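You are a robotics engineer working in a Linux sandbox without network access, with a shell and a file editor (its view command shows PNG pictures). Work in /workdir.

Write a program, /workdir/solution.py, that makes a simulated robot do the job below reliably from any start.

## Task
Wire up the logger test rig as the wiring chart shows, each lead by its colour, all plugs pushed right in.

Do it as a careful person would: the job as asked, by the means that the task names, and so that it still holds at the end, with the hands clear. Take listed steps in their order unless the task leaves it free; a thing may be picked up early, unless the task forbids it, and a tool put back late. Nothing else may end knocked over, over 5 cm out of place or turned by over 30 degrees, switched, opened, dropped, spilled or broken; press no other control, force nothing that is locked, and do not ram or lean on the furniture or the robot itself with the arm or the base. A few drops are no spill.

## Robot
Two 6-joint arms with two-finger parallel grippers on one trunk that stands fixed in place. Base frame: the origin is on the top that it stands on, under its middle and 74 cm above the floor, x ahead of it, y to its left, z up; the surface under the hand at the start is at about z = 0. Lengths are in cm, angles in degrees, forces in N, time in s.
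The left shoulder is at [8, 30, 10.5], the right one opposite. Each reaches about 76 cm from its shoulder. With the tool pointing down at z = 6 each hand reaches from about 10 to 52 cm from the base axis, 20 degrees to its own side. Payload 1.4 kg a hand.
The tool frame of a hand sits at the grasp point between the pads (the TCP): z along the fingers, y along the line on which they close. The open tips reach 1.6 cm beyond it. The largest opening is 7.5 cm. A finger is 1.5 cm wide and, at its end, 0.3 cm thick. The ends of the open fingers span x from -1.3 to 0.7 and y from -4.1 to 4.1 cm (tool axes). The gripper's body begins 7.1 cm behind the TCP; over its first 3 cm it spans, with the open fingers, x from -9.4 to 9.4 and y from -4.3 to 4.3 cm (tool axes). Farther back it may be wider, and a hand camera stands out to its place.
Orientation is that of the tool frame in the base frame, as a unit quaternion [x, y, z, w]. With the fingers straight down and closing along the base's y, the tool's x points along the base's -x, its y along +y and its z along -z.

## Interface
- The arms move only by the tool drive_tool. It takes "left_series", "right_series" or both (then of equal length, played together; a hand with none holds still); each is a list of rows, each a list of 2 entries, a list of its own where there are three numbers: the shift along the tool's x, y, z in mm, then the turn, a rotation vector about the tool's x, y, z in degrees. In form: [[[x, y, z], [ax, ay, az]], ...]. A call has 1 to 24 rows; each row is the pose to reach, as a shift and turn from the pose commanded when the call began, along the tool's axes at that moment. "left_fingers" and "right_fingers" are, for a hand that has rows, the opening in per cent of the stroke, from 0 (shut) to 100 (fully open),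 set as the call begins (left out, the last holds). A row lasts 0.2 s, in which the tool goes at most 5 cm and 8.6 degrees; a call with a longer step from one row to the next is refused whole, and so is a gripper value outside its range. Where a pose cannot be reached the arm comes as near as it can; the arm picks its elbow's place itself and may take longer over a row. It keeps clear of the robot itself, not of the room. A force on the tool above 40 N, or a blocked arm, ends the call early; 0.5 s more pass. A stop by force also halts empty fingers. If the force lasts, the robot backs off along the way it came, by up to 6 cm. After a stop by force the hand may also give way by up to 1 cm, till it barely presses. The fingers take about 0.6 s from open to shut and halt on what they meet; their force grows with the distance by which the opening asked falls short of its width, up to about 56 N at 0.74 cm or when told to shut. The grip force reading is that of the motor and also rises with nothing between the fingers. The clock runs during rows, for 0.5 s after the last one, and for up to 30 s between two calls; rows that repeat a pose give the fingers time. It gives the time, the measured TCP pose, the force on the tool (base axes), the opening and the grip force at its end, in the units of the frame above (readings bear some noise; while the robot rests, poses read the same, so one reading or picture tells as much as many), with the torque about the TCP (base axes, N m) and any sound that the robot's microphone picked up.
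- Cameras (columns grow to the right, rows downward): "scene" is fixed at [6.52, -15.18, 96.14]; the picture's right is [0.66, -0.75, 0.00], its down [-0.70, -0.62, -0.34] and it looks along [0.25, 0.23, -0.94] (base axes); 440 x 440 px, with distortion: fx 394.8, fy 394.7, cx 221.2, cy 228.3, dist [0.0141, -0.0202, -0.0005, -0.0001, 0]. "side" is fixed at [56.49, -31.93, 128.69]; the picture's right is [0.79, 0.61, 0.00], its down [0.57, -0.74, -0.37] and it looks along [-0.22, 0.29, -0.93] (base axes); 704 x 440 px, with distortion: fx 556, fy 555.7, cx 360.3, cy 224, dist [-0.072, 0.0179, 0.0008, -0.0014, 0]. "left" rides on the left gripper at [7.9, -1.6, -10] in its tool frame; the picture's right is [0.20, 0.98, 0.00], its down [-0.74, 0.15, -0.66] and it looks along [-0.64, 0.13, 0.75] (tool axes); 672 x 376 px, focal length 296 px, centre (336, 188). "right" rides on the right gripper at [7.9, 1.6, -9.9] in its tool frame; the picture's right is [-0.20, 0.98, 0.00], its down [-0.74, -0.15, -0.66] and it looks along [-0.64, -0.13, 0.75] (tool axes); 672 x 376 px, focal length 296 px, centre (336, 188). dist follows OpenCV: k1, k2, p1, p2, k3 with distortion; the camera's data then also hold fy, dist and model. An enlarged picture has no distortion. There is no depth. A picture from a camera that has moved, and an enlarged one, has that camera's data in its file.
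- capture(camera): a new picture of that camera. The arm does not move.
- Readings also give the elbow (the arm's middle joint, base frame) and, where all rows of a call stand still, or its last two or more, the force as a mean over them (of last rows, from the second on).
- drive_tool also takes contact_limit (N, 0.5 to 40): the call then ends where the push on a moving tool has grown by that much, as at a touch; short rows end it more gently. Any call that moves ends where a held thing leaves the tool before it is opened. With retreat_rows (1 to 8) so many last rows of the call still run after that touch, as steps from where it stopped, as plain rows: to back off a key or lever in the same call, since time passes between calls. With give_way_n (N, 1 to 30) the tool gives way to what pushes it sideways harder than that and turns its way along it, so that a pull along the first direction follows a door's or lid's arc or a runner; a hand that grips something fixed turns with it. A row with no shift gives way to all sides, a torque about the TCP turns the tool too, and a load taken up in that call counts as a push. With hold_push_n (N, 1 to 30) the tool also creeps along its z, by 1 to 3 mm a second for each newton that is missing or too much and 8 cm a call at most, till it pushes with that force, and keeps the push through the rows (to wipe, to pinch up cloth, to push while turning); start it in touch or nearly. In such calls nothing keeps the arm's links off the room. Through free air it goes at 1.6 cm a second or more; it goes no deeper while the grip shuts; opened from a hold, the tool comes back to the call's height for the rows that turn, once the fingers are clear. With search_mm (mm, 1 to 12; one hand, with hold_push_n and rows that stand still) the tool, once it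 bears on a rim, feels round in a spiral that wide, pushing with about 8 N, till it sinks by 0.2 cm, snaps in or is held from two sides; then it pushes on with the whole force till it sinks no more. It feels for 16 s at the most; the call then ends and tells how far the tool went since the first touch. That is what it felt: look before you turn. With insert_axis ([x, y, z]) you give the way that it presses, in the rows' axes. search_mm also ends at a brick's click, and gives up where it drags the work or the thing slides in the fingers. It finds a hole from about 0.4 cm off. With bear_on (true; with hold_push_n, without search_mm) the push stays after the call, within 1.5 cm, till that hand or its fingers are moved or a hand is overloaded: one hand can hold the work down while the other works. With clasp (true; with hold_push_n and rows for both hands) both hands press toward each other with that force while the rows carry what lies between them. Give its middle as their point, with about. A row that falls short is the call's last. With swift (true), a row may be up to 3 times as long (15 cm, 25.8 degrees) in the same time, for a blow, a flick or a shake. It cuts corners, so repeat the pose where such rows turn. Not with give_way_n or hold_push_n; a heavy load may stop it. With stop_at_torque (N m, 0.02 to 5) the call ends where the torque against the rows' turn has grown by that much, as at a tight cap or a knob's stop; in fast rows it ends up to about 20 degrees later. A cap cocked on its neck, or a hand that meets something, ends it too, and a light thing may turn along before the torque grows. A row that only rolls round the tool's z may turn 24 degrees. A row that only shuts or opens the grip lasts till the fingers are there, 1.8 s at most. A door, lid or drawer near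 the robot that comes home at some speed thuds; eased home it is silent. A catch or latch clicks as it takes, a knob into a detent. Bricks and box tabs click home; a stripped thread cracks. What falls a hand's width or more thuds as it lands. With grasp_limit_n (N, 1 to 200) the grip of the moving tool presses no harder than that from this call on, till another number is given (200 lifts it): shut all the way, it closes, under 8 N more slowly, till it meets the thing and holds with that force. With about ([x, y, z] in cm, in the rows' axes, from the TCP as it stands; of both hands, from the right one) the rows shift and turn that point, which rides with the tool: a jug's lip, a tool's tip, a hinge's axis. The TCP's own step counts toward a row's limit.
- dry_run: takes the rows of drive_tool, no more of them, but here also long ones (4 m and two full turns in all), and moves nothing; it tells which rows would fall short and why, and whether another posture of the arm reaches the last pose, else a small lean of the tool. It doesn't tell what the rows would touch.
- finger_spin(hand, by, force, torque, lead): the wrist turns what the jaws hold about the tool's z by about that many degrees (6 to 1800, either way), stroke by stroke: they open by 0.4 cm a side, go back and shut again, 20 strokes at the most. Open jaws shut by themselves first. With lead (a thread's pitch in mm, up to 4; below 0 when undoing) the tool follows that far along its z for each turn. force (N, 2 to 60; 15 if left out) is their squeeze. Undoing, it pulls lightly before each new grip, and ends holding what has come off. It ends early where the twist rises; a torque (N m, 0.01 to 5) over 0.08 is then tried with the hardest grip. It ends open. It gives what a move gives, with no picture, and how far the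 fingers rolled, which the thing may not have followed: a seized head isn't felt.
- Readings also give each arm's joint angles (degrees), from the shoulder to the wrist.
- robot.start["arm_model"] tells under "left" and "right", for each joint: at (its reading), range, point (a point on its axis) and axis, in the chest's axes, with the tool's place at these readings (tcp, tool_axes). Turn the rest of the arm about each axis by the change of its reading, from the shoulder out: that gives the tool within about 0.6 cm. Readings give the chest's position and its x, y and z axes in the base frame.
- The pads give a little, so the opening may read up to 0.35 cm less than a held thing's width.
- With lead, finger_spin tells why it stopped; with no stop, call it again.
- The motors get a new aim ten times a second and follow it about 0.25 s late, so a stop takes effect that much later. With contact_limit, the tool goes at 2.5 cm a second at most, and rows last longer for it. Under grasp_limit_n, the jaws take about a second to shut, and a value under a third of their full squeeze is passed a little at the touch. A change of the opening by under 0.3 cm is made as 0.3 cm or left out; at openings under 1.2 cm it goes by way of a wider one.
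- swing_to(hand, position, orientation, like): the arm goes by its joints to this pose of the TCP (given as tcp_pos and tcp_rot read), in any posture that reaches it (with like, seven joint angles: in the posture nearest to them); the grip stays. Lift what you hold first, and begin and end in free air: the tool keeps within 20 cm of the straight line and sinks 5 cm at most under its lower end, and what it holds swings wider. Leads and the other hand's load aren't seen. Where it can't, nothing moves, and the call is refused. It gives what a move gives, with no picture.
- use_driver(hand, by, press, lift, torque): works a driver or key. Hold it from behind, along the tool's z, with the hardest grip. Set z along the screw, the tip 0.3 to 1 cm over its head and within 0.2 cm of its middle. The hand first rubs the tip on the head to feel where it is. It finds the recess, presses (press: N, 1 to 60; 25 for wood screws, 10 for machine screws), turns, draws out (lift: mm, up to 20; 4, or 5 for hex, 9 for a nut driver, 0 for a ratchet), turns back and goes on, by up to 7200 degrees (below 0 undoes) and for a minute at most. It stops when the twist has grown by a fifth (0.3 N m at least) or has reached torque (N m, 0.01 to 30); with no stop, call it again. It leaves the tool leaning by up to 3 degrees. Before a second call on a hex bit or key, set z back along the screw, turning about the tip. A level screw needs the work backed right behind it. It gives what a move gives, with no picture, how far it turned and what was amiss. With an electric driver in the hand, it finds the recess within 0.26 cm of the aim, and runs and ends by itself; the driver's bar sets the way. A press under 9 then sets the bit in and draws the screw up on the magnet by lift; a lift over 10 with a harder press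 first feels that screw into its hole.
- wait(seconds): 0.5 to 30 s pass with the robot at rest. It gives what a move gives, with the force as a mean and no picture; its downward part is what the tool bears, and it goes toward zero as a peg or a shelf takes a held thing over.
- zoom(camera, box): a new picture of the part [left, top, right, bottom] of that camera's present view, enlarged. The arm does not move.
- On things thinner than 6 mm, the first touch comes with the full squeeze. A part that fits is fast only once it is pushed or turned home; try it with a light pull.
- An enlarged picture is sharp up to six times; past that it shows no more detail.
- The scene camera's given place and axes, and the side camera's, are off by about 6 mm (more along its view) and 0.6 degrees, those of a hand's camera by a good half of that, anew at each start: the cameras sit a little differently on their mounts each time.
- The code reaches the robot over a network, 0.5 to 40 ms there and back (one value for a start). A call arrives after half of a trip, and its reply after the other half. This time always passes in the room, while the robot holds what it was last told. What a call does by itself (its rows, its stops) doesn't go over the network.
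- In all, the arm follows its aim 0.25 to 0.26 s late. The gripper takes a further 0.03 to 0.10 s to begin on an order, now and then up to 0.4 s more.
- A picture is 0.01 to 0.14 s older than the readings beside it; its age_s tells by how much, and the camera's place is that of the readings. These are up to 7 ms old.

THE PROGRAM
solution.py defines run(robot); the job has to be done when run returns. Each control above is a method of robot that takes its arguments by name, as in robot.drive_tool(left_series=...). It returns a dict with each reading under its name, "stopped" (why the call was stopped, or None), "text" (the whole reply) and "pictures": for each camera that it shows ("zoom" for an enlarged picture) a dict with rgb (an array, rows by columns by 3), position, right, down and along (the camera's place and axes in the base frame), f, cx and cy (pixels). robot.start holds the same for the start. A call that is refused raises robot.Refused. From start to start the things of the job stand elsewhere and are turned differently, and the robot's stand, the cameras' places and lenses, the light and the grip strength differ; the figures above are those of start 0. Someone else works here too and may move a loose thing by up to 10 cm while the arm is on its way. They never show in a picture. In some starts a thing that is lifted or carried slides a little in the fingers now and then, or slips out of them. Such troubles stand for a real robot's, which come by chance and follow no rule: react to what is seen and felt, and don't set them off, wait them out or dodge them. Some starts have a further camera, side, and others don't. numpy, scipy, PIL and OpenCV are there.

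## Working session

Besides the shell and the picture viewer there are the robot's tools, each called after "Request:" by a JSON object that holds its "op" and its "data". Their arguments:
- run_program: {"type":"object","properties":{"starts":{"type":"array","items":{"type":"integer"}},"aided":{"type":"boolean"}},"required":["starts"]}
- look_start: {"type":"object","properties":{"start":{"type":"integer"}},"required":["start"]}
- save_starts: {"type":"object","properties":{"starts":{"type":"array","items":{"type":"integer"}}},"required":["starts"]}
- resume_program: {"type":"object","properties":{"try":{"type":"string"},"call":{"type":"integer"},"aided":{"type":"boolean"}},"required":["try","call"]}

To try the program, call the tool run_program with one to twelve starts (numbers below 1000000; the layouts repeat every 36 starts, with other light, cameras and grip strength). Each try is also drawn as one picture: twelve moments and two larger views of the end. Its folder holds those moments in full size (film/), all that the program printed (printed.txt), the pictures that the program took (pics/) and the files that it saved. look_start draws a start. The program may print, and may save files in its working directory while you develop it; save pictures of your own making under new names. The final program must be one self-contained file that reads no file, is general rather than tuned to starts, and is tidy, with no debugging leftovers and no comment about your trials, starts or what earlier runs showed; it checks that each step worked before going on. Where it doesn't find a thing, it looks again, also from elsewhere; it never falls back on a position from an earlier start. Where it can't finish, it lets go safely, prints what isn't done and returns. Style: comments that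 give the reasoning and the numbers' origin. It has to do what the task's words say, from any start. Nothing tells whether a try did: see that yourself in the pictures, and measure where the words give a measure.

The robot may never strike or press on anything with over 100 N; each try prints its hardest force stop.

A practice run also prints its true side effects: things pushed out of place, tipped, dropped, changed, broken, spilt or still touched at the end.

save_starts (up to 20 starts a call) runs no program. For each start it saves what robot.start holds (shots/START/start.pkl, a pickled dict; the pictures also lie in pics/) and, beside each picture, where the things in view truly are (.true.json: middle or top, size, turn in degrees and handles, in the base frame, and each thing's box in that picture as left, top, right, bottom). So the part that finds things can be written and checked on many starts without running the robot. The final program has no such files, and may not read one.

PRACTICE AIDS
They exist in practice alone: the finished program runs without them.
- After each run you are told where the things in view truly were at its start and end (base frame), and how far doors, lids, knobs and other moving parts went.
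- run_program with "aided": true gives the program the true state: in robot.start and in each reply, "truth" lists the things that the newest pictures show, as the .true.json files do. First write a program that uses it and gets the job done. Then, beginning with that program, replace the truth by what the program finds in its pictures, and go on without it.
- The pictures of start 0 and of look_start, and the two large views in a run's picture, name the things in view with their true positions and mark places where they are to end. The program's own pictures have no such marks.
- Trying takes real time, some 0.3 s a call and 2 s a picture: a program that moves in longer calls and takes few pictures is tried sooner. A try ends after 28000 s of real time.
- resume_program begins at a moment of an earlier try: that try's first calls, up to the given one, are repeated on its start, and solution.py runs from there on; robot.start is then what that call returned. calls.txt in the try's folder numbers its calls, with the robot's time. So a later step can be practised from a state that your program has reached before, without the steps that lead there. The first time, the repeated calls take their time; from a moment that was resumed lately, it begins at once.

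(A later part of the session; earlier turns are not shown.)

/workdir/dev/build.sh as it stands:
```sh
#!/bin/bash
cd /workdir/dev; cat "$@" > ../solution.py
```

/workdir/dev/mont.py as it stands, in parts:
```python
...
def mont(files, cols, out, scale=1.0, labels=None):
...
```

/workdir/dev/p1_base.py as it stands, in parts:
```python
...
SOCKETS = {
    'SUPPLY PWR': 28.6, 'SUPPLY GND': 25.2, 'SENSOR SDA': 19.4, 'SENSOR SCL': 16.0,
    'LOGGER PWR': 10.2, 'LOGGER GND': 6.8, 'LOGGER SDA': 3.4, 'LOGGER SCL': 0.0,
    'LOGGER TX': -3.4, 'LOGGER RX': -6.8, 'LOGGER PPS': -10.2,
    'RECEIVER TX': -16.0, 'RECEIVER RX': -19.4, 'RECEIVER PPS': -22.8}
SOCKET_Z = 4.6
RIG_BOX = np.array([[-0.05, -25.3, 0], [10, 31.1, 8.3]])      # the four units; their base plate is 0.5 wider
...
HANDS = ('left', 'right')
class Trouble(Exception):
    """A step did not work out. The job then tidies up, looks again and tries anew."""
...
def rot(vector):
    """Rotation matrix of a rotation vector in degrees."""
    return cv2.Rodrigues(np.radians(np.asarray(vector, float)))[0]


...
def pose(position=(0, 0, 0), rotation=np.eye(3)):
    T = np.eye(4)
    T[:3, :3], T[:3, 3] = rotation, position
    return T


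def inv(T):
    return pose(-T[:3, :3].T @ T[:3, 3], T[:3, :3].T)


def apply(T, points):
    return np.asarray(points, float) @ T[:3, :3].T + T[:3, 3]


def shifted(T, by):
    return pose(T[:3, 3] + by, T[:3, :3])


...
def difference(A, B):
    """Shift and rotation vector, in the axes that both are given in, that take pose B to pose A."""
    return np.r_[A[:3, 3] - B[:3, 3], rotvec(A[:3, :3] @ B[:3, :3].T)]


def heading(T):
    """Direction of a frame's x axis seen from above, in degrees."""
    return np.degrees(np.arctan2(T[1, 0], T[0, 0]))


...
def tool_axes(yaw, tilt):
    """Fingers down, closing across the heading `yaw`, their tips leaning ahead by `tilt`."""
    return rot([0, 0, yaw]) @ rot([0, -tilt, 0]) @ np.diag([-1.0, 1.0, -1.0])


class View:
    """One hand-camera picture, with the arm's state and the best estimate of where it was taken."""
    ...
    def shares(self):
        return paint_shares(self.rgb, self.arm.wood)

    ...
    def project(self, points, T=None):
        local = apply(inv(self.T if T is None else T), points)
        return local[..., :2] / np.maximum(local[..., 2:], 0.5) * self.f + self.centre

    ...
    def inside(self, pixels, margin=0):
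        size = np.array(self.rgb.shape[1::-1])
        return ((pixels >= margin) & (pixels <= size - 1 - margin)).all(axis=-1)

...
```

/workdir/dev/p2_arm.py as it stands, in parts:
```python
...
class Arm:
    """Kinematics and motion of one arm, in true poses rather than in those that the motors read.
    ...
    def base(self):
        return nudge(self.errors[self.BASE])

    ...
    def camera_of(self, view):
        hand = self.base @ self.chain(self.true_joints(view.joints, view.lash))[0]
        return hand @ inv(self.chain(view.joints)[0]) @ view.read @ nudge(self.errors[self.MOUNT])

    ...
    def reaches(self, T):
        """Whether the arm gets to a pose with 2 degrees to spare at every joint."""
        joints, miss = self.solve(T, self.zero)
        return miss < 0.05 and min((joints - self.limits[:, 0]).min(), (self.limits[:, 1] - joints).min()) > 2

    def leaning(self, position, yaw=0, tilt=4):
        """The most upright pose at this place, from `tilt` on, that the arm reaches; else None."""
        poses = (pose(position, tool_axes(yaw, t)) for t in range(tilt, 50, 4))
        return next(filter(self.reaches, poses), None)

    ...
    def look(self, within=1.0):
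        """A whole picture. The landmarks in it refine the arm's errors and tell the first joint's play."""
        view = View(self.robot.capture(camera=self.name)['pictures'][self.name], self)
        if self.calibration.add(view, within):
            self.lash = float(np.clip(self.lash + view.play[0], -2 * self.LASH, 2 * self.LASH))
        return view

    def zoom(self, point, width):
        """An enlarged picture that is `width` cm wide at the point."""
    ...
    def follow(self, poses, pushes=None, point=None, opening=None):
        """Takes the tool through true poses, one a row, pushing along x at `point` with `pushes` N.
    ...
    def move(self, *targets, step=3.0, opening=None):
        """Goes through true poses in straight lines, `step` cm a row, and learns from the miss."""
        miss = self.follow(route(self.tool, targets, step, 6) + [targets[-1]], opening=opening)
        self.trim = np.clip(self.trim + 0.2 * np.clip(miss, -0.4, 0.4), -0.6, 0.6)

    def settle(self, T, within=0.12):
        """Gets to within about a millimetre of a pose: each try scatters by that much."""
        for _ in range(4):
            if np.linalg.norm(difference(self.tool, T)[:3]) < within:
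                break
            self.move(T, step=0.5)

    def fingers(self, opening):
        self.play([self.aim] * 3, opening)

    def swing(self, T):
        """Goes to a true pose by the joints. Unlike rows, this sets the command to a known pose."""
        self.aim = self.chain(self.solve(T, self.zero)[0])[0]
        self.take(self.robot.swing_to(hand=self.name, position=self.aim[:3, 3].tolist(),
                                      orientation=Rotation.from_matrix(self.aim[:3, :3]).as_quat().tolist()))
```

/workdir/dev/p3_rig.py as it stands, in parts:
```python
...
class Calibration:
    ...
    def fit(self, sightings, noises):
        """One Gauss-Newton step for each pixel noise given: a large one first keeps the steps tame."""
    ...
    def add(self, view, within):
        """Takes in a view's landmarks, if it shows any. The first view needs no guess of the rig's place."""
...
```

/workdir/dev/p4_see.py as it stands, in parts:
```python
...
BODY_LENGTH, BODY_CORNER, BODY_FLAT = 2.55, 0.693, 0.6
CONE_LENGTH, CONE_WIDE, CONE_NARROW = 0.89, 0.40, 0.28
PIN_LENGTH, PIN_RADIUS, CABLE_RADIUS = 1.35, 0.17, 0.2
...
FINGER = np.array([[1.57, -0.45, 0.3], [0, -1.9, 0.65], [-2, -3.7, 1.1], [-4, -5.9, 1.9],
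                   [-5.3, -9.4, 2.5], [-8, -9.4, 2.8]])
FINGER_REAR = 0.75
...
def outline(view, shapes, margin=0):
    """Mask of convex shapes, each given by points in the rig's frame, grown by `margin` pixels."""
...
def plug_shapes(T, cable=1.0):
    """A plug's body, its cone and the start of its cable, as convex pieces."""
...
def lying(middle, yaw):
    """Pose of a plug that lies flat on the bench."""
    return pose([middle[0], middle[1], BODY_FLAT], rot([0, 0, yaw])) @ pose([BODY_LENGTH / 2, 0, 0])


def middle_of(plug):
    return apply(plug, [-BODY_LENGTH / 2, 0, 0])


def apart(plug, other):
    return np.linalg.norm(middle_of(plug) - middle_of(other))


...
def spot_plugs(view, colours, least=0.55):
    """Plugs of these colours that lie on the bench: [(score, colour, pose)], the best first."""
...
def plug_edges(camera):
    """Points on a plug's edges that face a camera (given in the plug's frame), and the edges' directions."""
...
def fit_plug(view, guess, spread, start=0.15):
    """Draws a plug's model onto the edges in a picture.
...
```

```bash
cd /workdir/dev; cat >> p4_see.py <<'E'


def surroundings(view, plug):
    """The share of bare wood in a band 1 cm wide round a plug."""
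    per_cm = view.f / np.linalg.norm(plug[:3, 3] - view.T[:3, 3])
    near, far = (outline(view, plug_shapes(plug), int(margin * per_cm)) for margin in (0.25, 1.0))
    band = far & ~near & ~view.blind
    return view.shares['wood'][band].mean() if band.any() else 0.0


def lying_plugs(view, colour):
    """Plugs of one colour that lie on the bench in full view: [(merit, pose)]."""
    found = []
    for score, _, guess in spot_plugs(view, [colour]):
        plug, edges = fit_plug(view, guess, [0.3, 0.3, 0.03, 10, 1, 6])
        wood = surroundings(view, plug)
        whole = view.inside(view.project(apply(plug, [[-4, 0, 0], [0.5, 0, 0]]))).all()
        if whole and edges > 0.8 and wood > 0.45:
            found.append((score + 0.3 * edges + 0.3 * wood, plug))
    return found


def distinct(sightings):
    """The best sighting of each plug, the best first."""
    ranked = sorted(sightings, key=lambda sighting: -sighting[0])
    return [plug for k, (_, plug) in enumerate(ranked) if all(apart(plug, other) > 1.1 for _, other in ranked[:k])]


def free_sides(view, plug):
    """How far from a lying plug's axis the bench is bare where the fingertips come down: left, right."""
    along, aside = np.arange(-2.4, -0.5, 0.1), np.arange(0.95, 2.5, 0.05)
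    level = pose([*plug[:2, 3], CABLE_RADIUS], rot([0, 0, heading(plug)]))
    gaps = []
    for side in (1, -1):
        pixels = view.project(apply(level, [[[x, side * y, 0] for x in along] for y in aside]))
        wood = cv2.remap(view.shares['wood'], pixels.astype(np.float32), None, cv2.INTER_LINEAR, borderValue=1)
        taken = (wood < 0.3).mean(axis=1) > 0.15
        gaps.append(aside[taken.argmax()] if taken.any() else aside[-1])
    return np.array(gaps)
E
cat > p5_grip.py <<'E'


# ---------------------------------------------------------------------------------------------
# Ways to hold a plug
# ---------------------------------------------------------------------------------------------

OPENING = 2.6       # leaves 0.6 beside the plug, and as much beside a neighbour that lies 3 cm off
HELD_WIDTH = 1.22   # what the fingers read with a plug's body between them
SEATED = 1.27       # depth of the pin's tip when the plug's body meets the socket


def mouth(socket):
    return np.array([0, SOCKETS[socket], SOCKET_Z])


def in_socket(socket, depth=SEATED):
    return pose(mouth(socket) + [depth - PIN_LENGTH, 0, 0])


def grip_pose(plug, tilt=35, back=1.75, turn=0, roll=0):
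    """The tool's pose with the fingertips' low corner `back` behind the front of the plug's body.

    At a tilt of 35 degrees the fingers' front edges stand nearly upright, so they stay clear of the
    rig when the plug is home. The corner goes 0.5 below the plug's axis, 0.1 above the bench.
    """
    frame = pose(apply(plug, [-back, 0, 0]), rot([0, 0, heading(plug) + turn]) @ rot([roll, 0, 0]))
    corner = apply(frame, [0, 0, BODY_FLAT * abs(np.sin(np.radians(roll))) - 0.5])
    axes = frame[:3, :3] @ tool_axes(0, tilt)
    return pose(corner - axes @ [FINGER_REAR, 0, FINGER[0, 0]], axes)


def drawn_back(tool, by):
    """The hand comes and goes along its fingers, which takes it under plugs that jut out above."""
    return tool @ pose([0, 0, -by])


def tool_for(held, plug, roll=0):
    """The tool's pose that lays a held plug along a pose's x axis; the hand is rolled by `roll`."""
    across = held[1, :3]
    return plug @ pose(rotation=rot([roll - np.degrees(np.arctan2(across[2], across[1])), 0, 0])) @ inv(held)


@functools.cache
def hand_points(opening):
    """Points on the fingers, on the gripper's body and on the camera, in the tool's frame."""
    depth, front, thickness = FINGER[::-1].T
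    points = [[x, side * (opening / 2 + y), z] for z in np.linspace(depth[0], depth[-1], 20)
              for x in np.linspace(np.interp(z, depth, front), FINGER_REAR, 7)
              for y in (0, np.interp(z, depth, thickness)) for side in (1, -1)]
    points += itertools.product(np.linspace(-9.4, FINGER_REAR, 7), (-4.3, 0, 4.3), (-7.1, -10))
    points += itertools.product((6.5, 9.4), (-3.5, 3.5), (-9, -11))
    return np.array(points)


def clearance(tools, opening, filled=()):
    """Least distance of the hand, in any of these poses, to the rig and to the plugs in it."""
    points = np.vstack([apply(tool, hand_points(opening)) for tool in tools])
    least = np.maximum(RIG_BOX[0] - points, points - RIG_BOX[1])[:, :3]
    least[:, 2] = points[:, 2] - RIG_BOX[1, 2]
    least = least.max(axis=1).min()
    for socket in filled:
        offsets = points - mouth(socket)
        offsets[:, 0] -= np.clip(offsets[:, 0], -BODY_LENGTH - CONE_LENGTH + BODY_FLAT, 0)
        least = min(least, np.linalg.norm(offsets, axis=1).min() - BODY_FLAT)
    return least


def grips(tilts, backs, turns, rolls):
    """All mixes of these values, those that stray least from the first of each coming first."""
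    mixes = itertools.product(*(enumerate(values) for values in (tilts, backs, turns, rolls)))
    return [[value for _, value in mix] for mix in sorted(mixes, key=lambda mix: sum(rank for rank, _ in mix))]


# Grips with which a plug can go straight into its socket, and such as only serve to move it.
PLUGGING_GRIPS = grips((35, 42), (1.75, 2.05), (0, 15, -15), (0, 10, -10))
MOVING_GRIPS = grips((20, 35, 0), (1.9, 2.4, 3.2), (0, 20, -20, 180), (0, 12, -12))


def socket_roll(arm, held, socket):
    """The least roll of the hand about the pin with which the arm reaches a socket; else None."""
    rolls = (roll for roll in (0, -12, 12, -24, 24)
             if all(arm.reaches(tool_for(held, in_socket(socket, depth), roll)) for depth in (2.5, -2)))
    return next(rolls, None)
E
cat > p6_job.py <<'E'


# ---------------------------------------------------------------------------------------------
# The job
# ---------------------------------------------------------------------------------------------

SAFE_Z = 12.5       # with the tool this high, the fingers and a held plug pass over the rig
CARRY_Z = 7.5       # a plug carried this high passes over those in the sockets


class Job:
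    def __init__(self, robot):
        self.robot = robot
        self.arms = [Arm(robot, name) for name in HANDS]
        self.arm = None         # the one at work; the other waits at the side
        self.held = None        # pose of the held plug in the tool's frame
        self.places = {}        # colour: its loose plugs, as last seen
        self.mistaken = []      # things that looked like plugs from afar only
        self.filled = set()     # sockets with a plug in them
        self.home = set()       # those whose plug was seen to be right in

    # -- getting about

    def use(self, arm):
        if self.arm is not arm:
            self.park()
            self.arm = arm
        return arm

    def park(self):
        if self.arm:
            self.travel(self.arm.base @ pose([27, 36 * self.arm.side, 17], tool_axes(0, 10)))
        self.arm = None

    def travel(self, target, opening=None):
        """Takes the hand to a pose by way of a safe height."""
        tool = self.arm.tool
        ends = [shifted(T, [0, 0, SAFE_Z - T[2, 3]]) for T in (tool, target) if T[2, 3] < SAFE_Z]
        far = np.linalg.norm(tool[:2, 3] - target[:2, 3]) > 2
        self.arm.move(*ends[:2 * far], target, opening=opening)

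    def nearer_arms(self, y):
        return sorted(self.arms, key=lambda arm: -arm.side * (y - arm.base[1, 3]))

    def overlook(self, x, y, height=16):
        """Brings the nearer hand's camera over the bench, the fingers wide open to clear its view."""
        for arm in self.nearer_arms(y):
            target = arm.leaning([min(x, -3.5), y, height])
            if target is not None:
                self.use(arm)
                self.travel(target, opening=None if self.held is not None else 7.5)
                return arm.look()
        raise Trouble('no arm gets its camera there')

    # -- looking round

    def find_rig(self, arm, other):
        """Looks along the rig's front from high up, from several places if need be."""
        arm.errors[Arm.BASE] = other.errors[Arm.BASE]
        arm.move(shifted(arm.tool, [-4, 0, 3]))
        middle = 3 * bool(other.calibration.sightings)
        for x, y, z in ((-16, 7, 20), (-18, 0, 18), (-20, 14, 18), (-13, 3, 21), (-24, 7, 18)):
            target = arm.leaning([x, middle + y * arm.side, z], tilt=25)
            if target is not None:
                arm.swing(target)
                view = arm.look()
                if arm.calibration.sightings:
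                    return view
        raise Trouble('the rig was not found')

    def survey(self):
        """Each arm learns its errors from views of the rig, and sees the leads on its half meanwhile."""
        sightings = {colour: [] for colour in CHART}
        for arm, other in (self.arms, self.arms[::-1]):
            views = [self.find_rig(self.use(arm), other)]
            # Near and far, turned and upright: that tells the joints' offsets from the camera's.
            for x, y, z, yaw, tilt in ((-10, 10, 8, -20, 35), (-9, 16, 8, 25, 35), (-14, 8, 16, 0, 4),
                                       (-24, 8, 16, 0, 8), (-24, 28, 16, 0, 8), (-14, 28, 16, 0, 4)):
                target = arm.leaning([x, 3 + y * arm.side, z], yaw * arm.side, tilt)
                if target is not None:
                    arm.move(target)
                    views.append(arm.look(1.5))
            for view in views:
                view.T = arm.camera_of(view)
            arm.wood = np.median([wood for wood in map(wood_colour, views) if wood is not None], axis=0)
            for view in views[-4:]:
                for score, colour, plug in spot_plugs(view, list(CHART)):
                    sightings[colour].append((score + 0.5 * surroundings(view, plug), plug))
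        self.places = {colour: distinct(seen)[:2] for colour, seen in sightings.items()}

    def order(self):
        """A wired lead arches over the bench between its sockets: as few loose plugs as can be lie there."""
        def covered(first, later):
            right, left = sorted(SOCKETS[socket] for socket in CHART[first])
            return sum(right - 1 < plug[1, 3] < left + 1 for plug in self.places[later])
        counts = {pair: covered(*pair) for pair in itertools.permutations(CHART, 2)}
        return min(itertools.permutations(CHART), key=lambda order: sum(map(counts.get, itertools.combinations(order, 2))))

    def find(self, colour):
        """A lead's loose plugs: looks where they were last seen, then farther and farther from there."""
        wanted = len(set(CHART[colour]) - self.filled)
        last = np.mean([middle_of(plug) for plug in self.places[colour]]
                       or [mouth(socket) - [9, 0, 0] for socket in CHART[colour]], axis=0)
        others = sorted(itertools.product((-4, -14, -24), (-26, -10, 6, 22, 38)),
                        key=lambda place: np.hypot(place[0] + 6 - last[0], place[1] - last[1]))
        sightings = []
        for count, (x, y) in enumerate([(last[0] - 6, last[1])] + others):
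            views = [self.overlook(x, y), self.arm.zoom(np.array([x + 6, y, 0]), 34)]
            sightings += [(merit, plug) for view in views for merit, plug in lying_plugs(view, colour)
                          if all(apart(plug, other) > 1.1 for other in self.mistaken)]
            found = distinct(sightings)[:wanted]
            # A plug that hides will come out when the other end of its lead is lifted.
            if len(found) == wanted or (found and count >= 2):
                self.places[colour] = found
                return found
        raise Trouble(f'no loose {colour} plug was seen')

    # -- picking up and putting down

    def plan(self, plug, socket, arms):
        """The arm and the tool's pose for gripping a lying plug, and whether that serves to plug it in."""
        for plugging, choices in ((True, PLUGGING_GRIPS), (False, MOVING_GRIPS)):
            for tilt, back, turn, roll in choices:
                tool = grip_pose(plug, tilt, back, turn, roll)
                way = [drawn_back(tool, by) for by in range(7)]
                if clearance(way, OPENING, self.filled) < 0.2:
                    continue
                held = inv(grip_pose(pose(), tilt, back))
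                for arm in arms:
                    if arm.reaches(tool) and arm.reaches(way[-1]) and (
                            not plugging or socket_roll(arm, held, socket) is not None):
                        note('plan', arm.name, tilt, back, turn, roll, plugging)
                        return arm, tool, plugging
        raise Trouble('the plug lies where no hand gets at it')

    def pick(self, colour, plug, socket):
        """Lifts a plug off the bench; tells whether the grip serves to plug it in."""
        arms = self.nearer_arms((plug[1, 3] + SOCKETS[socket]) / 2)
        arm, tool, _ = self.plan(plug, socket, arms)
        self.use(arm)
        self.travel(drawn_back(tool, 6.5), opening=OPENING)
        arm.look()
        view = arm.zoom(middle_of(plug), 11)
        near = [(merit, other) for merit, other in lying_plugs(view, colour) if apart(other, plug) < 1.5]
        if not near:
            self.mistaken.append(plug)
            raise Trouble(f'the {colour} plug was not where it had been seen')
        plug = distinct(near)[0]
        _, tool, plugging = self.plan(plug, socket, [arm])
        gaps = free_sides(view, plug)
        note('hover', plug[:3, 3], heading(plug), gaps, view=view, plug=plug)
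        left, right = np.clip(gaps - 0.6, 0.85, OPENING / 2)
        tool = tool @ pose([0, (left - right) / 2, 0])
        arm.move(drawn_back(tool, 6), drawn_back(tool, 2), step=1.5, opening=left + right)
        arm.settle(drawn_back(tool, 2), 0.2)
        arm.move(tool, step=0.5)
        arm.settle(tool, 0.2)
        arm.fingers(0)
        # Closing has pushed the plug to the middle and turned it in line with the pads.
        along = np.cross(arm.tool[:3, 1], plug[:3, 2])
        along *= np.sign(along @ plug[:3, 0]) / np.linalg.norm(along)
        turned = pose(middle_of(plug), rot(np.degrees(np.cross(plug[:3, 0], along))) @ plug[:3, :3])
        self.held = inv(arm.tool) @ turned @ pose([BODY_LENGTH / 2, 0, 0])
        self.held[1, 3] = 0
        if plugging and abs(arm.opening - HELD_WIDTH) > 0.1 or arm.opening < 0.4:
            raise Trouble(f'the fingers closed to {arm.opening} cm, not on the plug alone')
        arm.move(drawn_back(tool, 4), step=1.0)
        return plugging

    def check_grip(self):
        """Measures how the plug sits between the fingers, in which it may slide."""
        arm = self.arm
        if abs(arm.opening - HELD_WIDTH) > 0.15:
            raise Trouble('the plug has slipped out')
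        view = arm.zoom(middle_of(arm.tool @ self.held), 5.5)
        tool = view.T @ inv(arm.camera_on_tool)
        plug, edges = fit_plug(view, tool @ self.held, [0.3, 0.1, 0.2, 20, 5, 1.5])
        note('grip', round(edges, 2), difference(plug, tool @ self.held), view=view, plug=plug)
        if edges < 0.6:
            raise Trouble('the plug is not seen clearly in the fingers')
        self.held = inv(tool) @ plug

    def carry(self, target):
        """Takes the held plug to a pose of the tool: up, back from the rig, along it and down."""
        ends = []
        for T in (self.arm.tool, target):
            front = apply(T, hand_points(HELD_WIDTH))
            front = max(front[front[:, 2] < T[2, 3] + 4, 0].max(), (T @ self.held)[0, 3] + PIN_LENGTH)
            ends.append(shifted(T, [min(-1.5 - front, 0), 0, CARRY_Z - (T @ self.held)[2, 3]]))
        self.arm.move(*ends, target, step=1.5)

    def let_go(self):
        self.arm.fingers(OPENING - 0.3)
        self.held = None
        self.arm.move(drawn_back(self.arm.tool, 5), step=1.0)

    def lay_down(self, colour, socket):
        """Lays the held plug on bare bench, pointing at the rig, where it can be gripped well."""
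        arm = self.arm
        now = middle_of(arm.tool @ self.held)
        places = sorted(itertools.product((-8, -11, -14), np.arange(-22, 31, 2.0)),
                        key=lambda place: np.hypot(*(place - (2 * now[:2] + mouth(socket)[:2]) / 3)))
        for place in places:
            plug = lying(place, 0)
            tool = tool_for(self.held, plug)
            takers = [other for other in self.arms if other.reaches(grip_pose(plug))
                      and socket_roll(other, inv(grip_pose(pose())), socket) is not None]
            if takers and arm.reaches(tool):
                break
        note('lay', place)
        self.carry(shifted(tool, [0, 0, 2]))
        arm.move(shifted(tool, [0, 0, 0.05]), step=0.5)
        self.let_go()
        self.places[colour] = [plug]

    # -- plugging in

    def tip(self, socket):
        """Where the held plug's pin ends, counted from the middle of a socket's mouth."""
        return apply(self.arm.tool @ self.held, [PIN_LENGTH, 0, 0]) - mouth(socket)

    def lead_pin(self, socket, roll, rows):
        """Leads the pin's tip through rows of (depth, left, up, push)."""
        poses = [tool_for(self.held, shifted(in_socket(socket, depth), [0, left, up]), roll) for depth, left, up, _ in rows]
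        self.arm.follow(poses, [row[3] for row in rows], mouth(socket))
        return self.tip(socket)

    def enter(self, socket, roll):
        """Gets the pin into the hole, which takes it from 0.2 cm off at most.

        Straight at it first, then feeling round in a spiral, then about points round the aim.
        """
        arm = self.arm
        straight = [(-0.3, 0, 0, 0), (-0.1, 0, 0, 1), (0.1, 0, 0, 2)]
        spiral = [(min(0.15 * k - 0.3, 0.15), 0.025 * k * np.cos(k), 0.025 * k * np.sin(k), min(0.5 * k, 1.5))
                  for k in range(22)]
        aims = [(0, 0)] * 3 + [(0, 0.25), (0, -0.25), (0.25, 0), (-0.25, 0)]
        for count, (left, up) in enumerate(aims):
            arm.look(0.6)
            self.check_grip()
            arm.settle(tool_for(self.held, shifted(in_socket(socket, -0.55), [0, left, up]), roll))
            rows = np.array((spiral if count > 1 else straight) + [(0.3, 0, 0, 3)] * 2) + [0, left, up, 0]
            depth, left, up = self.lead_pin(socket, roll, rows)
            note('tap', np.array([depth, left, up]))
            # On the rim the tip stays at -0.1; in the hole it runs freely to 0.3, and 7 N take it to 0.7.
            if depth > 0.05:
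                depth, left, up = self.lead_pin(socket, roll, [(0.5, left, up, 5), (0.7, left, up, 7), (0.7, left, up, 7)])
                note('in', np.array([depth, left, up]))
                if depth > 0.35:
                    return
            self.lead_pin(socket, roll, [(0, left, up, 0), (-0.4, left, up, -1), (-0.8, 0, 0, -1), (-1.2, 0, 0, 0)])
        raise Trouble(f'the pin did not find {socket}')

    def push_home(self, socket, roll):
        """Pushes harder step by step till the plug snaps in, once more to be sure, and eases off."""
        _, left, up = self.tip(socket)
        left, up = np.clip([left, up], -0.15, 0.15)
        snapped = False
        for push in (10, 13, 15, 17, 19):
            depth = min(self.tip(socket)[0] + 0.3, SEATED)
            tip = self.lead_pin(socket, roll, [(depth, left, up, push - 1.5)] + [(depth, left, up, push)] * 2)
            note('push', push, tip, self.arm.heard, self.arm.reply[self.arm.name + '_force'][0])
            if snapped:
                break
            snapped = 'snap' in self.arm.heard
        depth = min(self.tip(socket)[0], SEATED)
        self.lead_pin(socket, roll, [(depth, left, up, push * share) for share in (0.7, 0.4, 0.1, 0)])

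    def insert(self, socket):
        arm = self.arm
        self.check_grip()
        roll = socket_roll(arm, self.held, socket)
        if roll is None:
            raise Trouble('the plug sits askew in the fingers')
        note('room', clearance([tool_for(self.held, in_socket(socket), roll)], HELD_WIDTH), roll)
        self.carry(tool_for(self.held, in_socket(socket, -1.6), roll))
        self.enter(socket, roll)
        self.filled.add(socket)
        self.push_home(socket, roll)
        self.let_go()

    def inspect(self, colour, socket):
        """Looks down on a socket: is this colour's plug in it, and is it right in?"""
        self.overlook(-3.5, SOCKETS[socket], SAFE_Z)
        view = self.arm.zoom(middle_of(in_socket(socket)), 9)
        fits = [fit_plug(view, in_socket(socket, SEATED - out), [0.25, 0.04, 0.04, 20, 1.5, 1.5]) for out in (0, 0.35, 0.7, 1.05)]
        plug, edges = max(fits, key=lambda fit: fit[1])
        share = view.shares[colour][outline(view, plug_shapes(plug)[:1])].mean()
        depth = plug[0, 3] + PIN_LENGTH
        note('inspect', socket, round(depth, 2), round(edges, 2), round(share, 2), np.array([f[1] for f in fits]), view=view, plug=plug)
        self.filled.discard(socket)
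        self.home.discard(socket)
        if edges > 0.6 and share > 0.5:
            self.filled.add(socket)
            if depth > SEATED - 0.15:
                self.home.add(socket)

    def push_again(self, socket):
        """Takes a plug that sits in its socket farther back, and pushes it home."""
        held = inv(grip_pose(pose(), back=2.0))
        for arm in self.nearer_arms(SOCKETS[socket]):
            roll = socket_roll(arm, held, socket)
            if roll is not None:
                break
        tool = tool_for(held, in_socket(socket, 1.0), roll)
        self.use(arm)
        self.travel(drawn_back(tool, 4), opening=OPENING - 0.3)
        arm.move(tool, step=1.0)
        arm.settle(tool)
        arm.fingers(0)
        self.held = held
        self.check_grip()
        self.push_home(socket, roll)
        self.let_go()

    def step(self, colour):
        """Does the next thing that a lead needs."""
        loose = [socket for socket in CHART[colour] if socket in self.filled - self.home]
        if loose:
            self.socket = loose[0]
            self.push_again(self.socket)
        else:
            plugs = sorted(self.find(colour), key=lambda plug: plug[1, 3])
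            sockets = sorted(set(CHART[colour]) - self.filled, key=SOCKETS.get)
            # Left plug to left socket keeps the lead untwisted; the shorter trip drags it less.
            pairs = zip(plugs, sockets) if len(plugs) == len(sockets) else itertools.product(plugs, sockets)
            plug, self.socket = min(pairs, key=lambda pair: abs(pair[0][1, 3] - SOCKETS[pair[1]]))
            self.places[colour] = [other for other in plugs if other is not plug] or plugs
            if not self.pick(colour, plug, self.socket):
                return self.lay_down(colour, self.socket)
            self.insert(self.socket)
        self.inspect(colour, self.socket)

    def recover(self, colour):
        """Gets the hand free after a step that failed."""
        if self.held is None:
            return
        arm = self.arm
        if arm.opening > 0.4 and self.socket not in self.filled and (arm.tool @ self.held)[2, 3] > 1.5:
            self.lay_down(colour, self.socket)
        else:
            self.let_go()

    def wire(self, colour, tries):
        for _ in range(tries):
            if set(CHART[colour]) <= self.home:
                return
            try:
                self.step(colour)
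            except (Trouble, self.robot.Refused) as trouble:
                print(f'{colour} lead: {trouble}')
                note('TROUBLE', trouble)
                self.recover(colour)

    def run(self):
        self.survey()
        order = self.order()
        note('order', order)
        for _ in range(3):
            for colour in order:
                self.wire(colour, 6)
            for socket, colour in sorted(((s, c) for c in CHART for s in CHART[c]), key=lambda pair: SOCKETS[pair[0]]):
                self.inspect(colour, socket)
            if len(self.home) == len(SOCKETS):
                break
        self.park()


def run(robot):
    job = Job(robot)
    job.run()
    missing = [f'{colour} plug in {socket}' for colour in CHART for socket in CHART[colour] if socket not in job.home]
    print('Not done: ' + ', '.join(missing) if missing else 'All 14 plugs are right in.')
E
cat > rec.py <<'E'


# ---- development only: records every call
np.set_printoptions(precision=2,suppress=True,linewidth=170)
_NOTES=[]; _LINES=[]
def note(*a,view=None,plug=None):
    n=len(_REC.log); _LINES.append('%d '%n+' '.join('%.2f'%x if isinstance(x,float) else str(x) for x in a))
    if view is not None: _NOTES.append((n,a[0],view.T,plug))
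class _Rec:
    def __init__(s, robot):
        s._r, s.start, s.Refused, s.log, s.views = robot, robot.start, robot.Refused, [], []
    def __getattr__(s, name):
        def call(**kw):
            try:
                r = getattr(s._r, name)(**kw)
            except s.Refused as e:
                s.log.append((name, kw, 'refused: %s' % e)); raise
            q=dict(r); q['pictures']={c:dict(p,rgb=cv2.imencode('.png',np.ascontiguousarray(p['rgb']))[1]) for c,p in r.get('pictures',{}).items()}
            s.log.append((name, kw, q))
            return r
        return call
_run = run
_VS={}; _vinit=View.__init__
def _v(self,picture,arm):
    _vinit(self,picture,arm); _VS[len(_REC.log)]=dict(T=self.T,hand=arm.name,wood=arm.wood,errors=arm.errors,lash=arm.lash,joints=arm.joints,opening=arm.opening)
View.__init__=_v
def run(robot):
    import pickle, traceback
    rec = _Rec(robot)
    globals()['_REC'] = rec
    try:
        _run(rec)
    except Exception:
        print(traceback.format_exc()[-900:])
    finally:
        pickle.dump(dict(start=robot.start, log=rec.log, notes=_NOTES, views=_VS), open('log.pkl', 'wb'))
        open('notes.txt','w').write('\n'.join(_LINES)+'\n')
E
cat > L.py <<'E'
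# dev: loads a run; R.view(n) gives the View of call n
import pickle,sys,time,types,glob
exec(''.join(open(f).read() for f in('p1_base.py','p2_arm.py','p3_rig.py','p4_see.py','p5_grip.py')))
np.set_printoptions(precision=2,suppress=True,linewidth=170)
from mont import mont
class Run:
    def __init__(s,name):
        s.dir=sorted(glob.glob(f'../runs/{name}'))[-1]; s.D=pickle.load(open(s.dir+'/log.pkl','rb')); s.rb=types.SimpleNamespace(start=s.D['start']); s.notes=s.D['notes']; s.calls=sorted(k for k in s.D['views'] if k)
    def view(s,n):
        d=s.D['views'][n]; a=Arm(s.rb,d['hand']); a.errors,a.lash,a.joints,a.opening,a.wood=d['errors'],d['lash'],d['joints'],d['opening'],d['wood']
        p=list(s.D['log'][n-1][2]['pictures'].values())[0]; return View(dict(p,rgb=cv2.imdecode(p['rgb'],1)),a)
    def picture(s,n,dots=True):
        v=s.view(n); im=v.rgb[...,::-1].copy()
        for m,tag,T,p in s.notes:
            if m==n and p is not None and dots:
                for u in v.project(apply(p,plug_edges(apply(inv(p),T[:3,3]))[0]),T): cv2.circle(im,(int(u[0]*16),int(u[1]*16)),22,(255,0,255),-1,cv2.LINE_AA,4)
        return im
BGR=dict(red=(0,0,255),black=(0,0,0),blue=(255,0,0),yellow=(0,255,255),green=(0,200,0),orange=(0,128,255),white=(255,255,255),wood=(110,130,140))
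def paint(v):
    im=sum(v.shares[c][...,None]*np.array(b) for c,b in BGR.items()); im[v.blind]=im[v.blind]*.5+(100,0,100); return np.clip(im,0,255).astype(np.uint8)
if __name__=='__main__':
    R=Run(sys.argv[1]); a=sys.argv[4]
    if ':' in a: lo,hi=map(int,a.split(':')); N=[n for n in R.calls if lo<=n<=hi]
    elif a[0].isalpha(): N=[n for n,t,_,_ in R.notes if t==a]
    else: N=[int(x) for x in a.split(',')]
    if len(sys.argv)>5: N=N[slice(*[int(x) if x else None for x in sys.argv[5].split(':')])]
    mont([R.picture(n) for n in N],int(sys.argv[2]),'v/a.png',float(sys.argv[3]),N)
E
cat > mk.sh <<'E'
#!/bin/bash
cd /workdir/dev; ./build.sh p1_base.py p2_arm.py p3_rig.py p4_see.py p5_grip.py p6_job.py rec.py; python3 -m pyflakes ../solution.py 2>/dev/null; python3 -c "import ast;ast.parse(open('/workdir/solution.py').read())"
E
chmod +x mk.sh; ./mk.sh
```

```text
(no output)
```

Request:
{"op": "run_program", "data": {"starts": [0,17], "aided": true}}

```text
start 0: the program ran to its end; ended at 940 s after 874 calls; force stops 2, the hardest at 40 N; side effects: green patch lead a is still touched; green patch lead b is still touched; test rig is still touched; picture: runs/015_start0/film.png
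truly, at the start (base frame, cm): red patch lead middle [26.1, 23.4, 0.3]; red patch plug middle [36.5, 24.6, 0.6], turned -95.0 degrees; red patch plug middle [36.2, 20.6, 0.6], turned -95.0 degrees; black patch lead middle [29.1, 7.3, 0.3]; black patch plug middle [39.5, 8.0, 0.6], turned -98.0 degrees; black patch plug middle [39.3, 4.0, 0.6], turned -99.0 degrees; blue patch lead middle [29.3, 32.4, 0.3]; blue patch plug middle [39.7, 34.4, 0.6], turned -90.0 degrees; blue patch plug middle [39.7, 30.4, 0.6], turned -90.0 degrees; yellow patch lead middle [26.5, 15.0, 0.3]; yellow patch plug middle [37.2, 16.4, 0.6], turned -87.0 degrees; yellow patch plug middle [36.3, 12.9, 0.6], turned -92.0 degrees; green patch lead middle [26.7, -19.4, 0.3]; green patch plug middle [37.2, -20.2, 0.6], turned -105.0 degrees; green patch plug middle [36.1, -24.1, 0.6], turned -105.0 degrees; orange patch lead middle [25.7, -3.8, 0.3]
truly, at the end (base frame, cm): red patch lead middle [34.3, 28.3, 1.4]; red patch plug middle [46.2, 30.8, 4.6], turned -93.0 degrees; red patch plug middle [38.8, 16.6, 0.6], turned -141.0 degrees; black patch lead middle [32.7, 9.2, 0.5]; black patch plug middle [42.4, 8.6, 0.6], turned -107.0 degrees; black patch plug middle [43.2, 8.7, 1.8], turned -88.0 degrees; blue patch lead middle [34.2, 23.5, 0.5]; blue patch plug middle [43.8, 19.9, 0.6], turned -112.0 degrees; blue patch plug middle [44.1, 22.1, 0.6], turned -97.0 degrees; yellow patch lead middle [38.4, 10.5, 3.1]; yellow patch plug middle [45.5, 18.2, 4.6], turned -93.0 degrees; yellow patch plug middle [44.6, 2.2, 4.6], turned -93.0 degrees; green patch lead middle [25.1, 5.0, 11.9]; green patch plug middle [33.1, 6.6, 7.1], turned -103.0 degrees; green patch plug middle [34.5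, 6.2, 7.3], turned -99.0 degrees; orange patch lead middle [32.2, -3.9, 0.4]
now the measured one
red lead: stopped in row 3 (left hand): the arm was blocked (hand on something outside); the commanded pose is now the measured one
red lead: stopped in row 3 (left hand): the arm was blocked; the commanded pose is now the measured one
red lead: the plug has slipped out
red lead: the plug has slipped out
red lead: the plug has slipped out
red lead: the plug has slipped out
black lead: the black plug was not where it had been seen
black lead: the black plug was not where it had been seen
black lead: the fingers closed to 1.36 cm, not on the plug alone
blue lead: the blue plug was not where it had been seen
blue lead: the blue plug was not where it had been seen
blue lead: the blue plug was not where it had been seen
blue lead: the blue plug was not where it had been seen
white lead: the white plug was not where it had been seen
white lead: stopped in row 3 (right hand): the arm was blocked; the commanded pose is now the measured one
white lead: the plug has slipped out
white lead: the plug has slipped out
white lead: the plug has slipped out
orange lead: the orange plug was not where it had been seen
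orange lead: the plug is not seen clearly in the fingers
green lead: the plug is not seen clearly in the fingers
green lead: the green plug was not where it had been seen
green lead: the green plug was not where it had been seen
green lead: the green plug was not where it had been seen
green lead: stopped in row 16 (right hand): the force on the tool passed its limit at 40 N (the readings are from after the stop); the commanded pose is now the measured one
olution.py", line 1308, in recover
    self.lay_down(colour, self.socket)
    ~~~~~~~~~~~~~^^^^^^^^^^^^^^^^^^^^^
  File "solution.py", line 1179, in lay_down
    self.carry(shifted(tool, [0, 0, 2]))
    ~~~~~~~~~~^^^^^^^^^^^^^^^^^^^^^^^^^^
  File "solution.py", line 1158, in carry
    self.arm.move(*ends, target, step=1.5)
    ~~~~~~~~~~~~~^^^^^^^^^^^^^^^^^^^^^^^^^
  File "solution.py", line 357, in move
    miss = self.follow(route(self.tool, targets, step, 6) + [targets[-1]], opening=opening)
  File "solution.py", line 352, in follow
    self.play(commands, opening)
    ~~~~~~~~~^^^^^^^^^^^^^^^^^^^
  File "solution.py", line 335, in play
    raise Trouble(self.reply['stopped'] or 'a pose was out of reach')
<run_path>.Trouble: stopped in row 14 (right hand): the force on the tool passed its limit at 40 N (the readings are from after the stop); the commanded pose is now the measured one

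start 17: the program ran to its end; ended at 1930 s after 1750 calls; force stops 0; side effects: none; picture: runs/015_start17/film.png
truly, at the start (base frame, cm): red patch lead middle [19.0, 18.0, 0.3]; red patch plug middle [28.7, 22.8, 0.6], turned -71.0 degrees; red patch plug middle [29.0, 19.3, 0.6], turned -73.0 degrees; black patch lead middle [20.9, 1.3, 0.3]; black patch plug middle [29.9, 6.8, 0.6], turned -65.0 degrees; black patch plug middle [30.6, 4.1, 0.6], turned -63.0 degrees; blue patch lead middle [34.8, 34.9, 0.3]; blue patch plug middle [45.1, 36.9, 0.6], turned -90.0 degrees; blue patch plug middle [45.1, 32.9, 0.6], turned -90.0 degrees; yellow patch lead middle [23.9, 13.4, 0.4]; yellow patch plug middle [34.1, 15.4, 0.6], turned -90.0 degrees; yellow patch plug middle [34.1, 11.4, 0.6], turned -90.0 degrees; green patch lead middle [23.9, -28.6, 0.3]; green patch plug middle [32.4, -22.4, 0.6], turned -65.0 degrees; green patch plug middle [34.1, -26.1, 0.6], turned -65.0 degrees; orange patch lead middle [23.8, -3.4, 0.3]
truly, at the end (base frame, cm): red patch lead middle [27.5, 22.8, 1.9]; red patch plug middle [38.3, 26.8, 4.6], turned -88.0 degrees; red patch plug middle [36.8, 17.8, 0.7], turned -99.0 degrees; black patch lead middle [30.2, 12.7, 2.3]; black patch plug middle [38.5, 23.4, 4.6], turned -88.0 degrees; black patch plug middle [39.1, 5.0, 4.6], turned -88.0 degrees; blue patch lead middle [31.3, 24.0, 2.2]; blue patch plug middle [38.6, 17.6, 4.6], turned -87.0 degrees; blue patch plug middle [40.2, 31.0, 0.7], turned -53.0 degrees; yellow patch lead middle [30.1, 5.8, 2.1]; yellow patch plug middle [38.8, 14.2, 4.6], turned -88.0 degrees; yellow patch plug middle [39.3, -1.8, 4.6], turned -89.0 degrees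; green patch lead middle [32.5, -10.1, 2.7]; green patch plug middle [38.2, -9.8, 0.7], turned -104.0 degrees; green patch plug middle [39.4, -5.2, 4.6], turned -88.0 degrees; orange patch lead middle [32.7, -1.4, 2.0]
he plug alone
red lead: the fingers closed to 1.06 cm, not on the plug alone
red lead: the fingers closed to 1.06 cm, not on the plug alone
red lead: the fingers closed to 1.06 cm, not on the plug alone
blue lead: the plug lies where no hand gets at it
blue lead: the plug lies where no hand gets at it
blue lead: the plug lies where no hand gets at it
blue lead: the plug lies where no hand gets at it
blue lead: the plug lies where no hand gets at it
blue lead: the plug lies where no hand gets at it
green lead: the fingers closed to 0.0 cm, not on the plug alone
green lead: the green plug was not where it had been seen
green lead: the plug lies where no hand gets at it
green lead: the plug lies where no hand gets at it
green lead: the plug lies where no hand gets at it
green lead: the plug lies where no hand gets at it
white lead: the white plug was not where it had been seen
white lead: the white plug was not where it had been seen
white lead: the white plug was not where it had been seen
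white lead: the white plug was not where it had been seen
white lead: the white plug was not where it had been seen
white lead: no loose white plug was seen
orange lead: the orange plug was not where it had been seen
orange lead: no loose orange plug was seen
orange lead: no loose orange plug was seen
orange lead: no loose orange plug was seen
orange lead: no loose orange plug was seen
red lead: the fingers closed to 1.06 cm, not on the plug alone
red lead: the fingers closed to 1.06 cm, not on the plug alone
red lead: the fingers closed to 1.06 cm, not on the plug alone
red lead: the plug lies where no hand gets at it
red lead: the fingers closed to 0.1 cm, not on the plug alone
red lead: the fingers closed to 1.08 cm, not on the plug alone
blue lead: the plug lies where no hand gets at it
blue lead: the plug lies where no hand gets at it
blue lead: the plug lies where no hand gets at it
blue lead: the plug lies where no hand gets at it
blue lead: the plug lies where no hand gets at it
blue lead: the plug lies where no hand gets at it
green lead: the plug lies where no hand gets at it
green lead: the plug lies where no hand gets at it
green lead: the plug lies where no hand gets at it
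green lead: the plug lies where no hand gets at it
green lead: the plug lies where no hand gets at it
green lead: the plug lies where no hand gets at it
Not done: red plug in LOGGER PWR, blue plug in LOGGER SDA, green plug in RECEIVER RX, orange plug in RECEIVER TX, white plug in LOGGER PPS
```

```bash
cd /workdir/dev; head -75 ../runs/015_start0/notes.txt | cut -c1-150
```

```text
31 order ('yellow', 'red', 'black', 'blue', 'white', 'orange', 'green')
35 plan left 35 1.75 0 0 True
38 plan left 35 1.75 0 0 True
38 hover [-6.76 14.4   0.63] 3.86 [2.45 2.45]
43 grip 1.00 [-0.02  0.06  0.05  0.54 -0.02  0.57]
43 room 0.25 0
46 grip 0.98 [-0.02  0.02  0.01  0.04 -0.02 -0.03]
50 tap [ 0.32 -0.03  0.11]
51 in [ 0.84 -0.04  0.15]
52 push 10 [ 1.06 -0.04  0.2 ]  -13.10
53 push 13 [ 1.16 -0.06  0.27]  -15.20
54 push 15 [ 1.58 -0.06  0.25] snap -15.10
55 TROUBLE stopped in row 3 (left hand): the arm was blocked; the commanded pose is now the measured one
65 grip 0.97 [-0.37 -0.06  0.17  0.73 -3.59 -2.85]
66 push 10 [ 1.39 -0.19  0.5 ]  -13.00
67 push 13 [ 1.45 -0.2   0.51]  -16.00
68 push 15 [ 1.49 -0.2   0.55]  -19.90
69 push 17 [ 1.55 -0.22  0.59]  -18.90
70 push 19 [ 1.59 -0.19  0.61]  -22.90
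76 inspect SENSOR SCL 1.28 0.95 1.0 [0.95 0.95 0.55 0.6 ]
79 plan left 35 1.75 0 0 True
82 plan left 35 1.75 0 0 True
82 hover [-5.85  8.89  0.61] -31.48 [2.45 2.45]
95 grip 1.00 [ 0.07  0.04  0.08  0.63 -0.38  0.84]
95 room -0.02 0
98 grip 0.97 [-0.04 -0.01  0.01 -0.02  0.07 -0.21]
103 tap [ 0.32 -0.03  0.09]
104 in [ 0.88 -0.04  0.13]
105 push 10 [ 1.07 -0.03  0.16]  -12.50
106 push 13 [ 1.59 -0.02  0.17] snap -15.20
107 push 15 [ 1.61 -0.02  0.22]  -12.90
113 inspect LOGGER SCL 1.31 0.98 0.89 [0.98 0.98 0.98 0.55]
116 plan left 35 1.75 0 0 True
119 plan left 35 1.75 0 0 True
119 hover [-7.72 22.44  0.63] -3.41 [2.45 2.45]
132 grip 1.00 [0.02 0.05 0.03 0.45 0.14 0.53]
132 room -0.06 0
135 grip 1.00 [-0.02  0.    0.01  0.07 -0.1   0.07]
140 tap [ 0.4  -0.    0.12]
141 in [0.94 0.04 0.22]
142 push 10 [1.13 0.02 0.25]  -13.30
143 push 13 [1.72 0.06 0.3 ] snap -14.20
144 TROUBLE stopped in row 3 (left hand): the arm was blocked (hand on something outside); the commanded pose is now the measured one
153 grip 0.89 [ 0.52 -0.04  0.24  0.04 -4.3  -1.28]
154 push 10 [ 1.93 -0.02  0.53]  -12.70
155 push 13 [ 2.   -0.04  0.58]  -13.10
156 push 15 [ 2.18 -0.05  0.64]  -15.10
157 TROUBLE stopped in row 3 (left hand): the arm was blocked; the commanded pose is now the measured one
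162 TROUBLE the plug has slipped out
170 TROUBLE the plug has slipped out
176 TROUBLE the plug has slipped out
182 TROUBLE the plug has slipped out
193 plan left 35 1.75 0 0 True
196 plan left 35 1.75 0 0 True
196 hover [-4.4   5.75  0.62] -7.21 [2.45 2.45]
203 grip 1.00 [ 0.09  0.02  0.05 -0.29 -0.12 -0.17]
203 room 0.20 0
206 grip 0.98 [-0.02  0.    0.02 -0.02 -0.    0.03]
208 tap [ 0.83 -0.09  0.54]
209 in [ 0.95 -0.1   0.63]
210 push 10 [ 1.03 -0.13  0.64]  -14.60
211 push 13 [ 1.11 -0.14  0.67]  -18.30
212 push 15 [ 1.13 -0.13  0.68]  -19.00
213 push 17 [ 1.19 -0.1   0.72]  -21.50
214 push 19 [ 1.22 -0.11  0.73]  -21.50
220 inspect LOGGER GND 1.46 0.49 0.58 [0.49 0.39 0.41 0.43]
229 plan left 35 1.75 0 10 True
232 TROUBLE the black plug was not where it had been seen
250 plan left 35 1.75 0 0 True
253 plan left 35 1.75 0 0 True
253 hover [-4.49  1.51  0.6 ] -14.99 [0.95 2.45]
262 grip 0.89 [-0.02 -0.03  0.07 -0.68 -0.98 -0.85]
262 room 0.05 0
265 grip 0.97 [-0.01  0.03 -0.04  0.29  1.22  0.66]
270 tap [ 0.77 -0.92  0.52]
```

```bash
cd /workdir/dev; python3 L.py 015_start17 4 0.6 hover 0:20; grep -v "^[0-9]* \(grip\|push\|in \|room\|plan\)" ../runs/015_start17/notes.txt | cut -c1-110 | head -70
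```

```text
31 order ('white', 'orange', 'yellow', 'red', 'black', 'blue', 'green')
37 hover [-5.74 -8.82  0.65] 15.03 [2.45 2.45]
49 tap [ 0.29 -0.04  0.09]
59 inspect LOGGER PPS 1.25 0.97 0.97 [0.97 0.97 0.64 0.54]
65 hover [ -4.73 -12.71   0.63] 13.60 [2.45 2.45]
75 tap [ 0.29 -0.02  0.12]
85 inspect RECEIVER PPS 1.29 0.96 0.96 [0.96 0.96 0.62 0.63]
91 hover [-5.06 -0.07  0.63] -4.57 [2.45 2.45]
104 tap [ 0.25 -0.05  0.12]
115 inspect LOGGER RX 1.24 0.94 1.0 [0.93 0.94 0.57 0.64]
121 hover [-2.96 -3.88  0.64] 33.02 [0.95 2.45]
130 TROUBLE the fingers closed to 0.0 cm, not on the plug alone
135 TROUBLE the plug lies where no hand gets at it
138 TROUBLE the plug lies where no hand gets at it
141 TROUBLE the plug lies where no hand gets at it
144 TROUBLE the plug lies where no hand gets at it
151 hover [-4.66 17.3   0.64] -2.15 [2.45 2.45]
162 tap [0.32 0.08 0.06]
172 inspect SENSOR SCL 1.24 0.97 1.0 [0.97 0.97 0.63 0.6 ]
178 hover [-4.74 13.29  0.64] -1.23 [2.45 2.45]
188 tap [0.3  0.04 0.1 ]
200 inspect LOGGER SCL 1.29 0.94 0.96 [0.93 0.94 0.67 0.59]
207 hover [-10.    25.21   0.63] 16.94 [2.45 2.45]
218 tap [0.37 0.02 0.11]
222 TROUBLE stopped in row 3 (left hand): the arm was blocked; the commanded pose is now the measured one
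234 TROUBLE stopped in row 3 (left hand): the arm was blocked; the commanded pose is now the measured one
248 TROUBLE stopped in row 3 (left hand): the arm was blocked; the commanded pose is now the measured one
262 TROUBLE stopped in row 3 (left hand): the arm was blocked; the commanded pose is now the measured one
277 TROUBLE stopped in row 3 (left hand): the arm was blocked; the commanded pose is now the measured one
291 TROUBLE stopped in row 3 (left hand): the arm was blocked; the commanded pose is now the measured one
300 hover [-7.69  7.94  0.61] 63.90 [2.05 0.95]
315 tap [ 0.28 -0.03  0.07]
327 inspect LOGGER GND 1.41 0.86 0.98 [0.86 0.84 0.64 0.77]
333 hover [-7.21 12.88  0.6 ] 37.20 [2.45 2.45]
353 tap [0.43 0.03 0.1 ]
357 TROUBLE stopped in row 3 (left hand): the arm was blocked; the commanded pose is now the measured one
371 TROUBLE stopped in row 3 (left hand): the arm was blocked; the commanded pose is now the measured one
386 TROUBLE stopped in row 3 (left hand): the arm was blocked; the commanded pose is now the measured one
400 TROUBLE stopped in row 3 (left hand): the arm was blocked; the commanded pose is now the measured one
414 TROUBLE stopped in row 3 (left hand): the arm was blocked; the commanded pose is now the measured one
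422 hover [ 6.94 38.38  0.65] -2.29 [2.45 2.45]
436 tap [0.41 0.05 0.12]
441 TROUBLE stopped in row 3 (left hand): the arm was blocked; the commanded pose is now the measured one
462 inspect SENSOR SDA 1.29 0.97 1.0 [0.97 0.97 0.64 0.72]
465 TROUBLE the plug lies where no hand gets at it
468 TROUBLE the plug lies where no hand gets at it
471 TROUBLE the plug lies where no hand gets at it
474 TROUBLE the plug lies where no hand gets at it
481 hover [ -5.99 -23.71   0.61] 23.48 [2.45 2.45]
496 tap [-0.04 -0.07 -0.07]
504 tap [-0.07 -0.02 -0.1 ]
512 tap [0.25 0.1  0.08]
522 inspect RECEIVER RX 1.28 0.96 1.0 [0.96 0.95 0.64 0.55]
528 hover [ -2.89 -19.12   0.63] -15.05 [2.45 2.45]
545 tap [ -1.42 -10.39  -1.01]
553 tap [-1.91 -6.91 -1.21]
561 tap [-1.93 -6.85 -1.21]
569 tap [-1.99 -6.75 -1.07]
577 tap [-2.03 -6.71 -1.28]
585 tap [-1.78 -3.2  -1.42]
587 TROUBLE the plug has slipped out
595 hover [ -2.8  -12.76   0.65] -3.07 [2.45 2.45]
605 TROUBLE the plug has slipped out
605 lay (-8, np.float64(-4.0))
615 hover [-7.92 -5.63  0.64] 38.11 [2.45 1.5 ]
629 tap [ 0.03 -0.05 -0.09]
637 tap [ 0.38 -0.1   0.04]
648 inspect LOGGER TX 1.29 0.96 1.0 [0.96 0.96 0.66 0.66]
651 inspect RECEIVER PPS 1.25 0.94 0.97 [0.94 0.94 0.62 0.53]
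654 inspect RECEIVER RX 1.50 0.58 0.0 [0.58 0.56 0.44 0.44]
```

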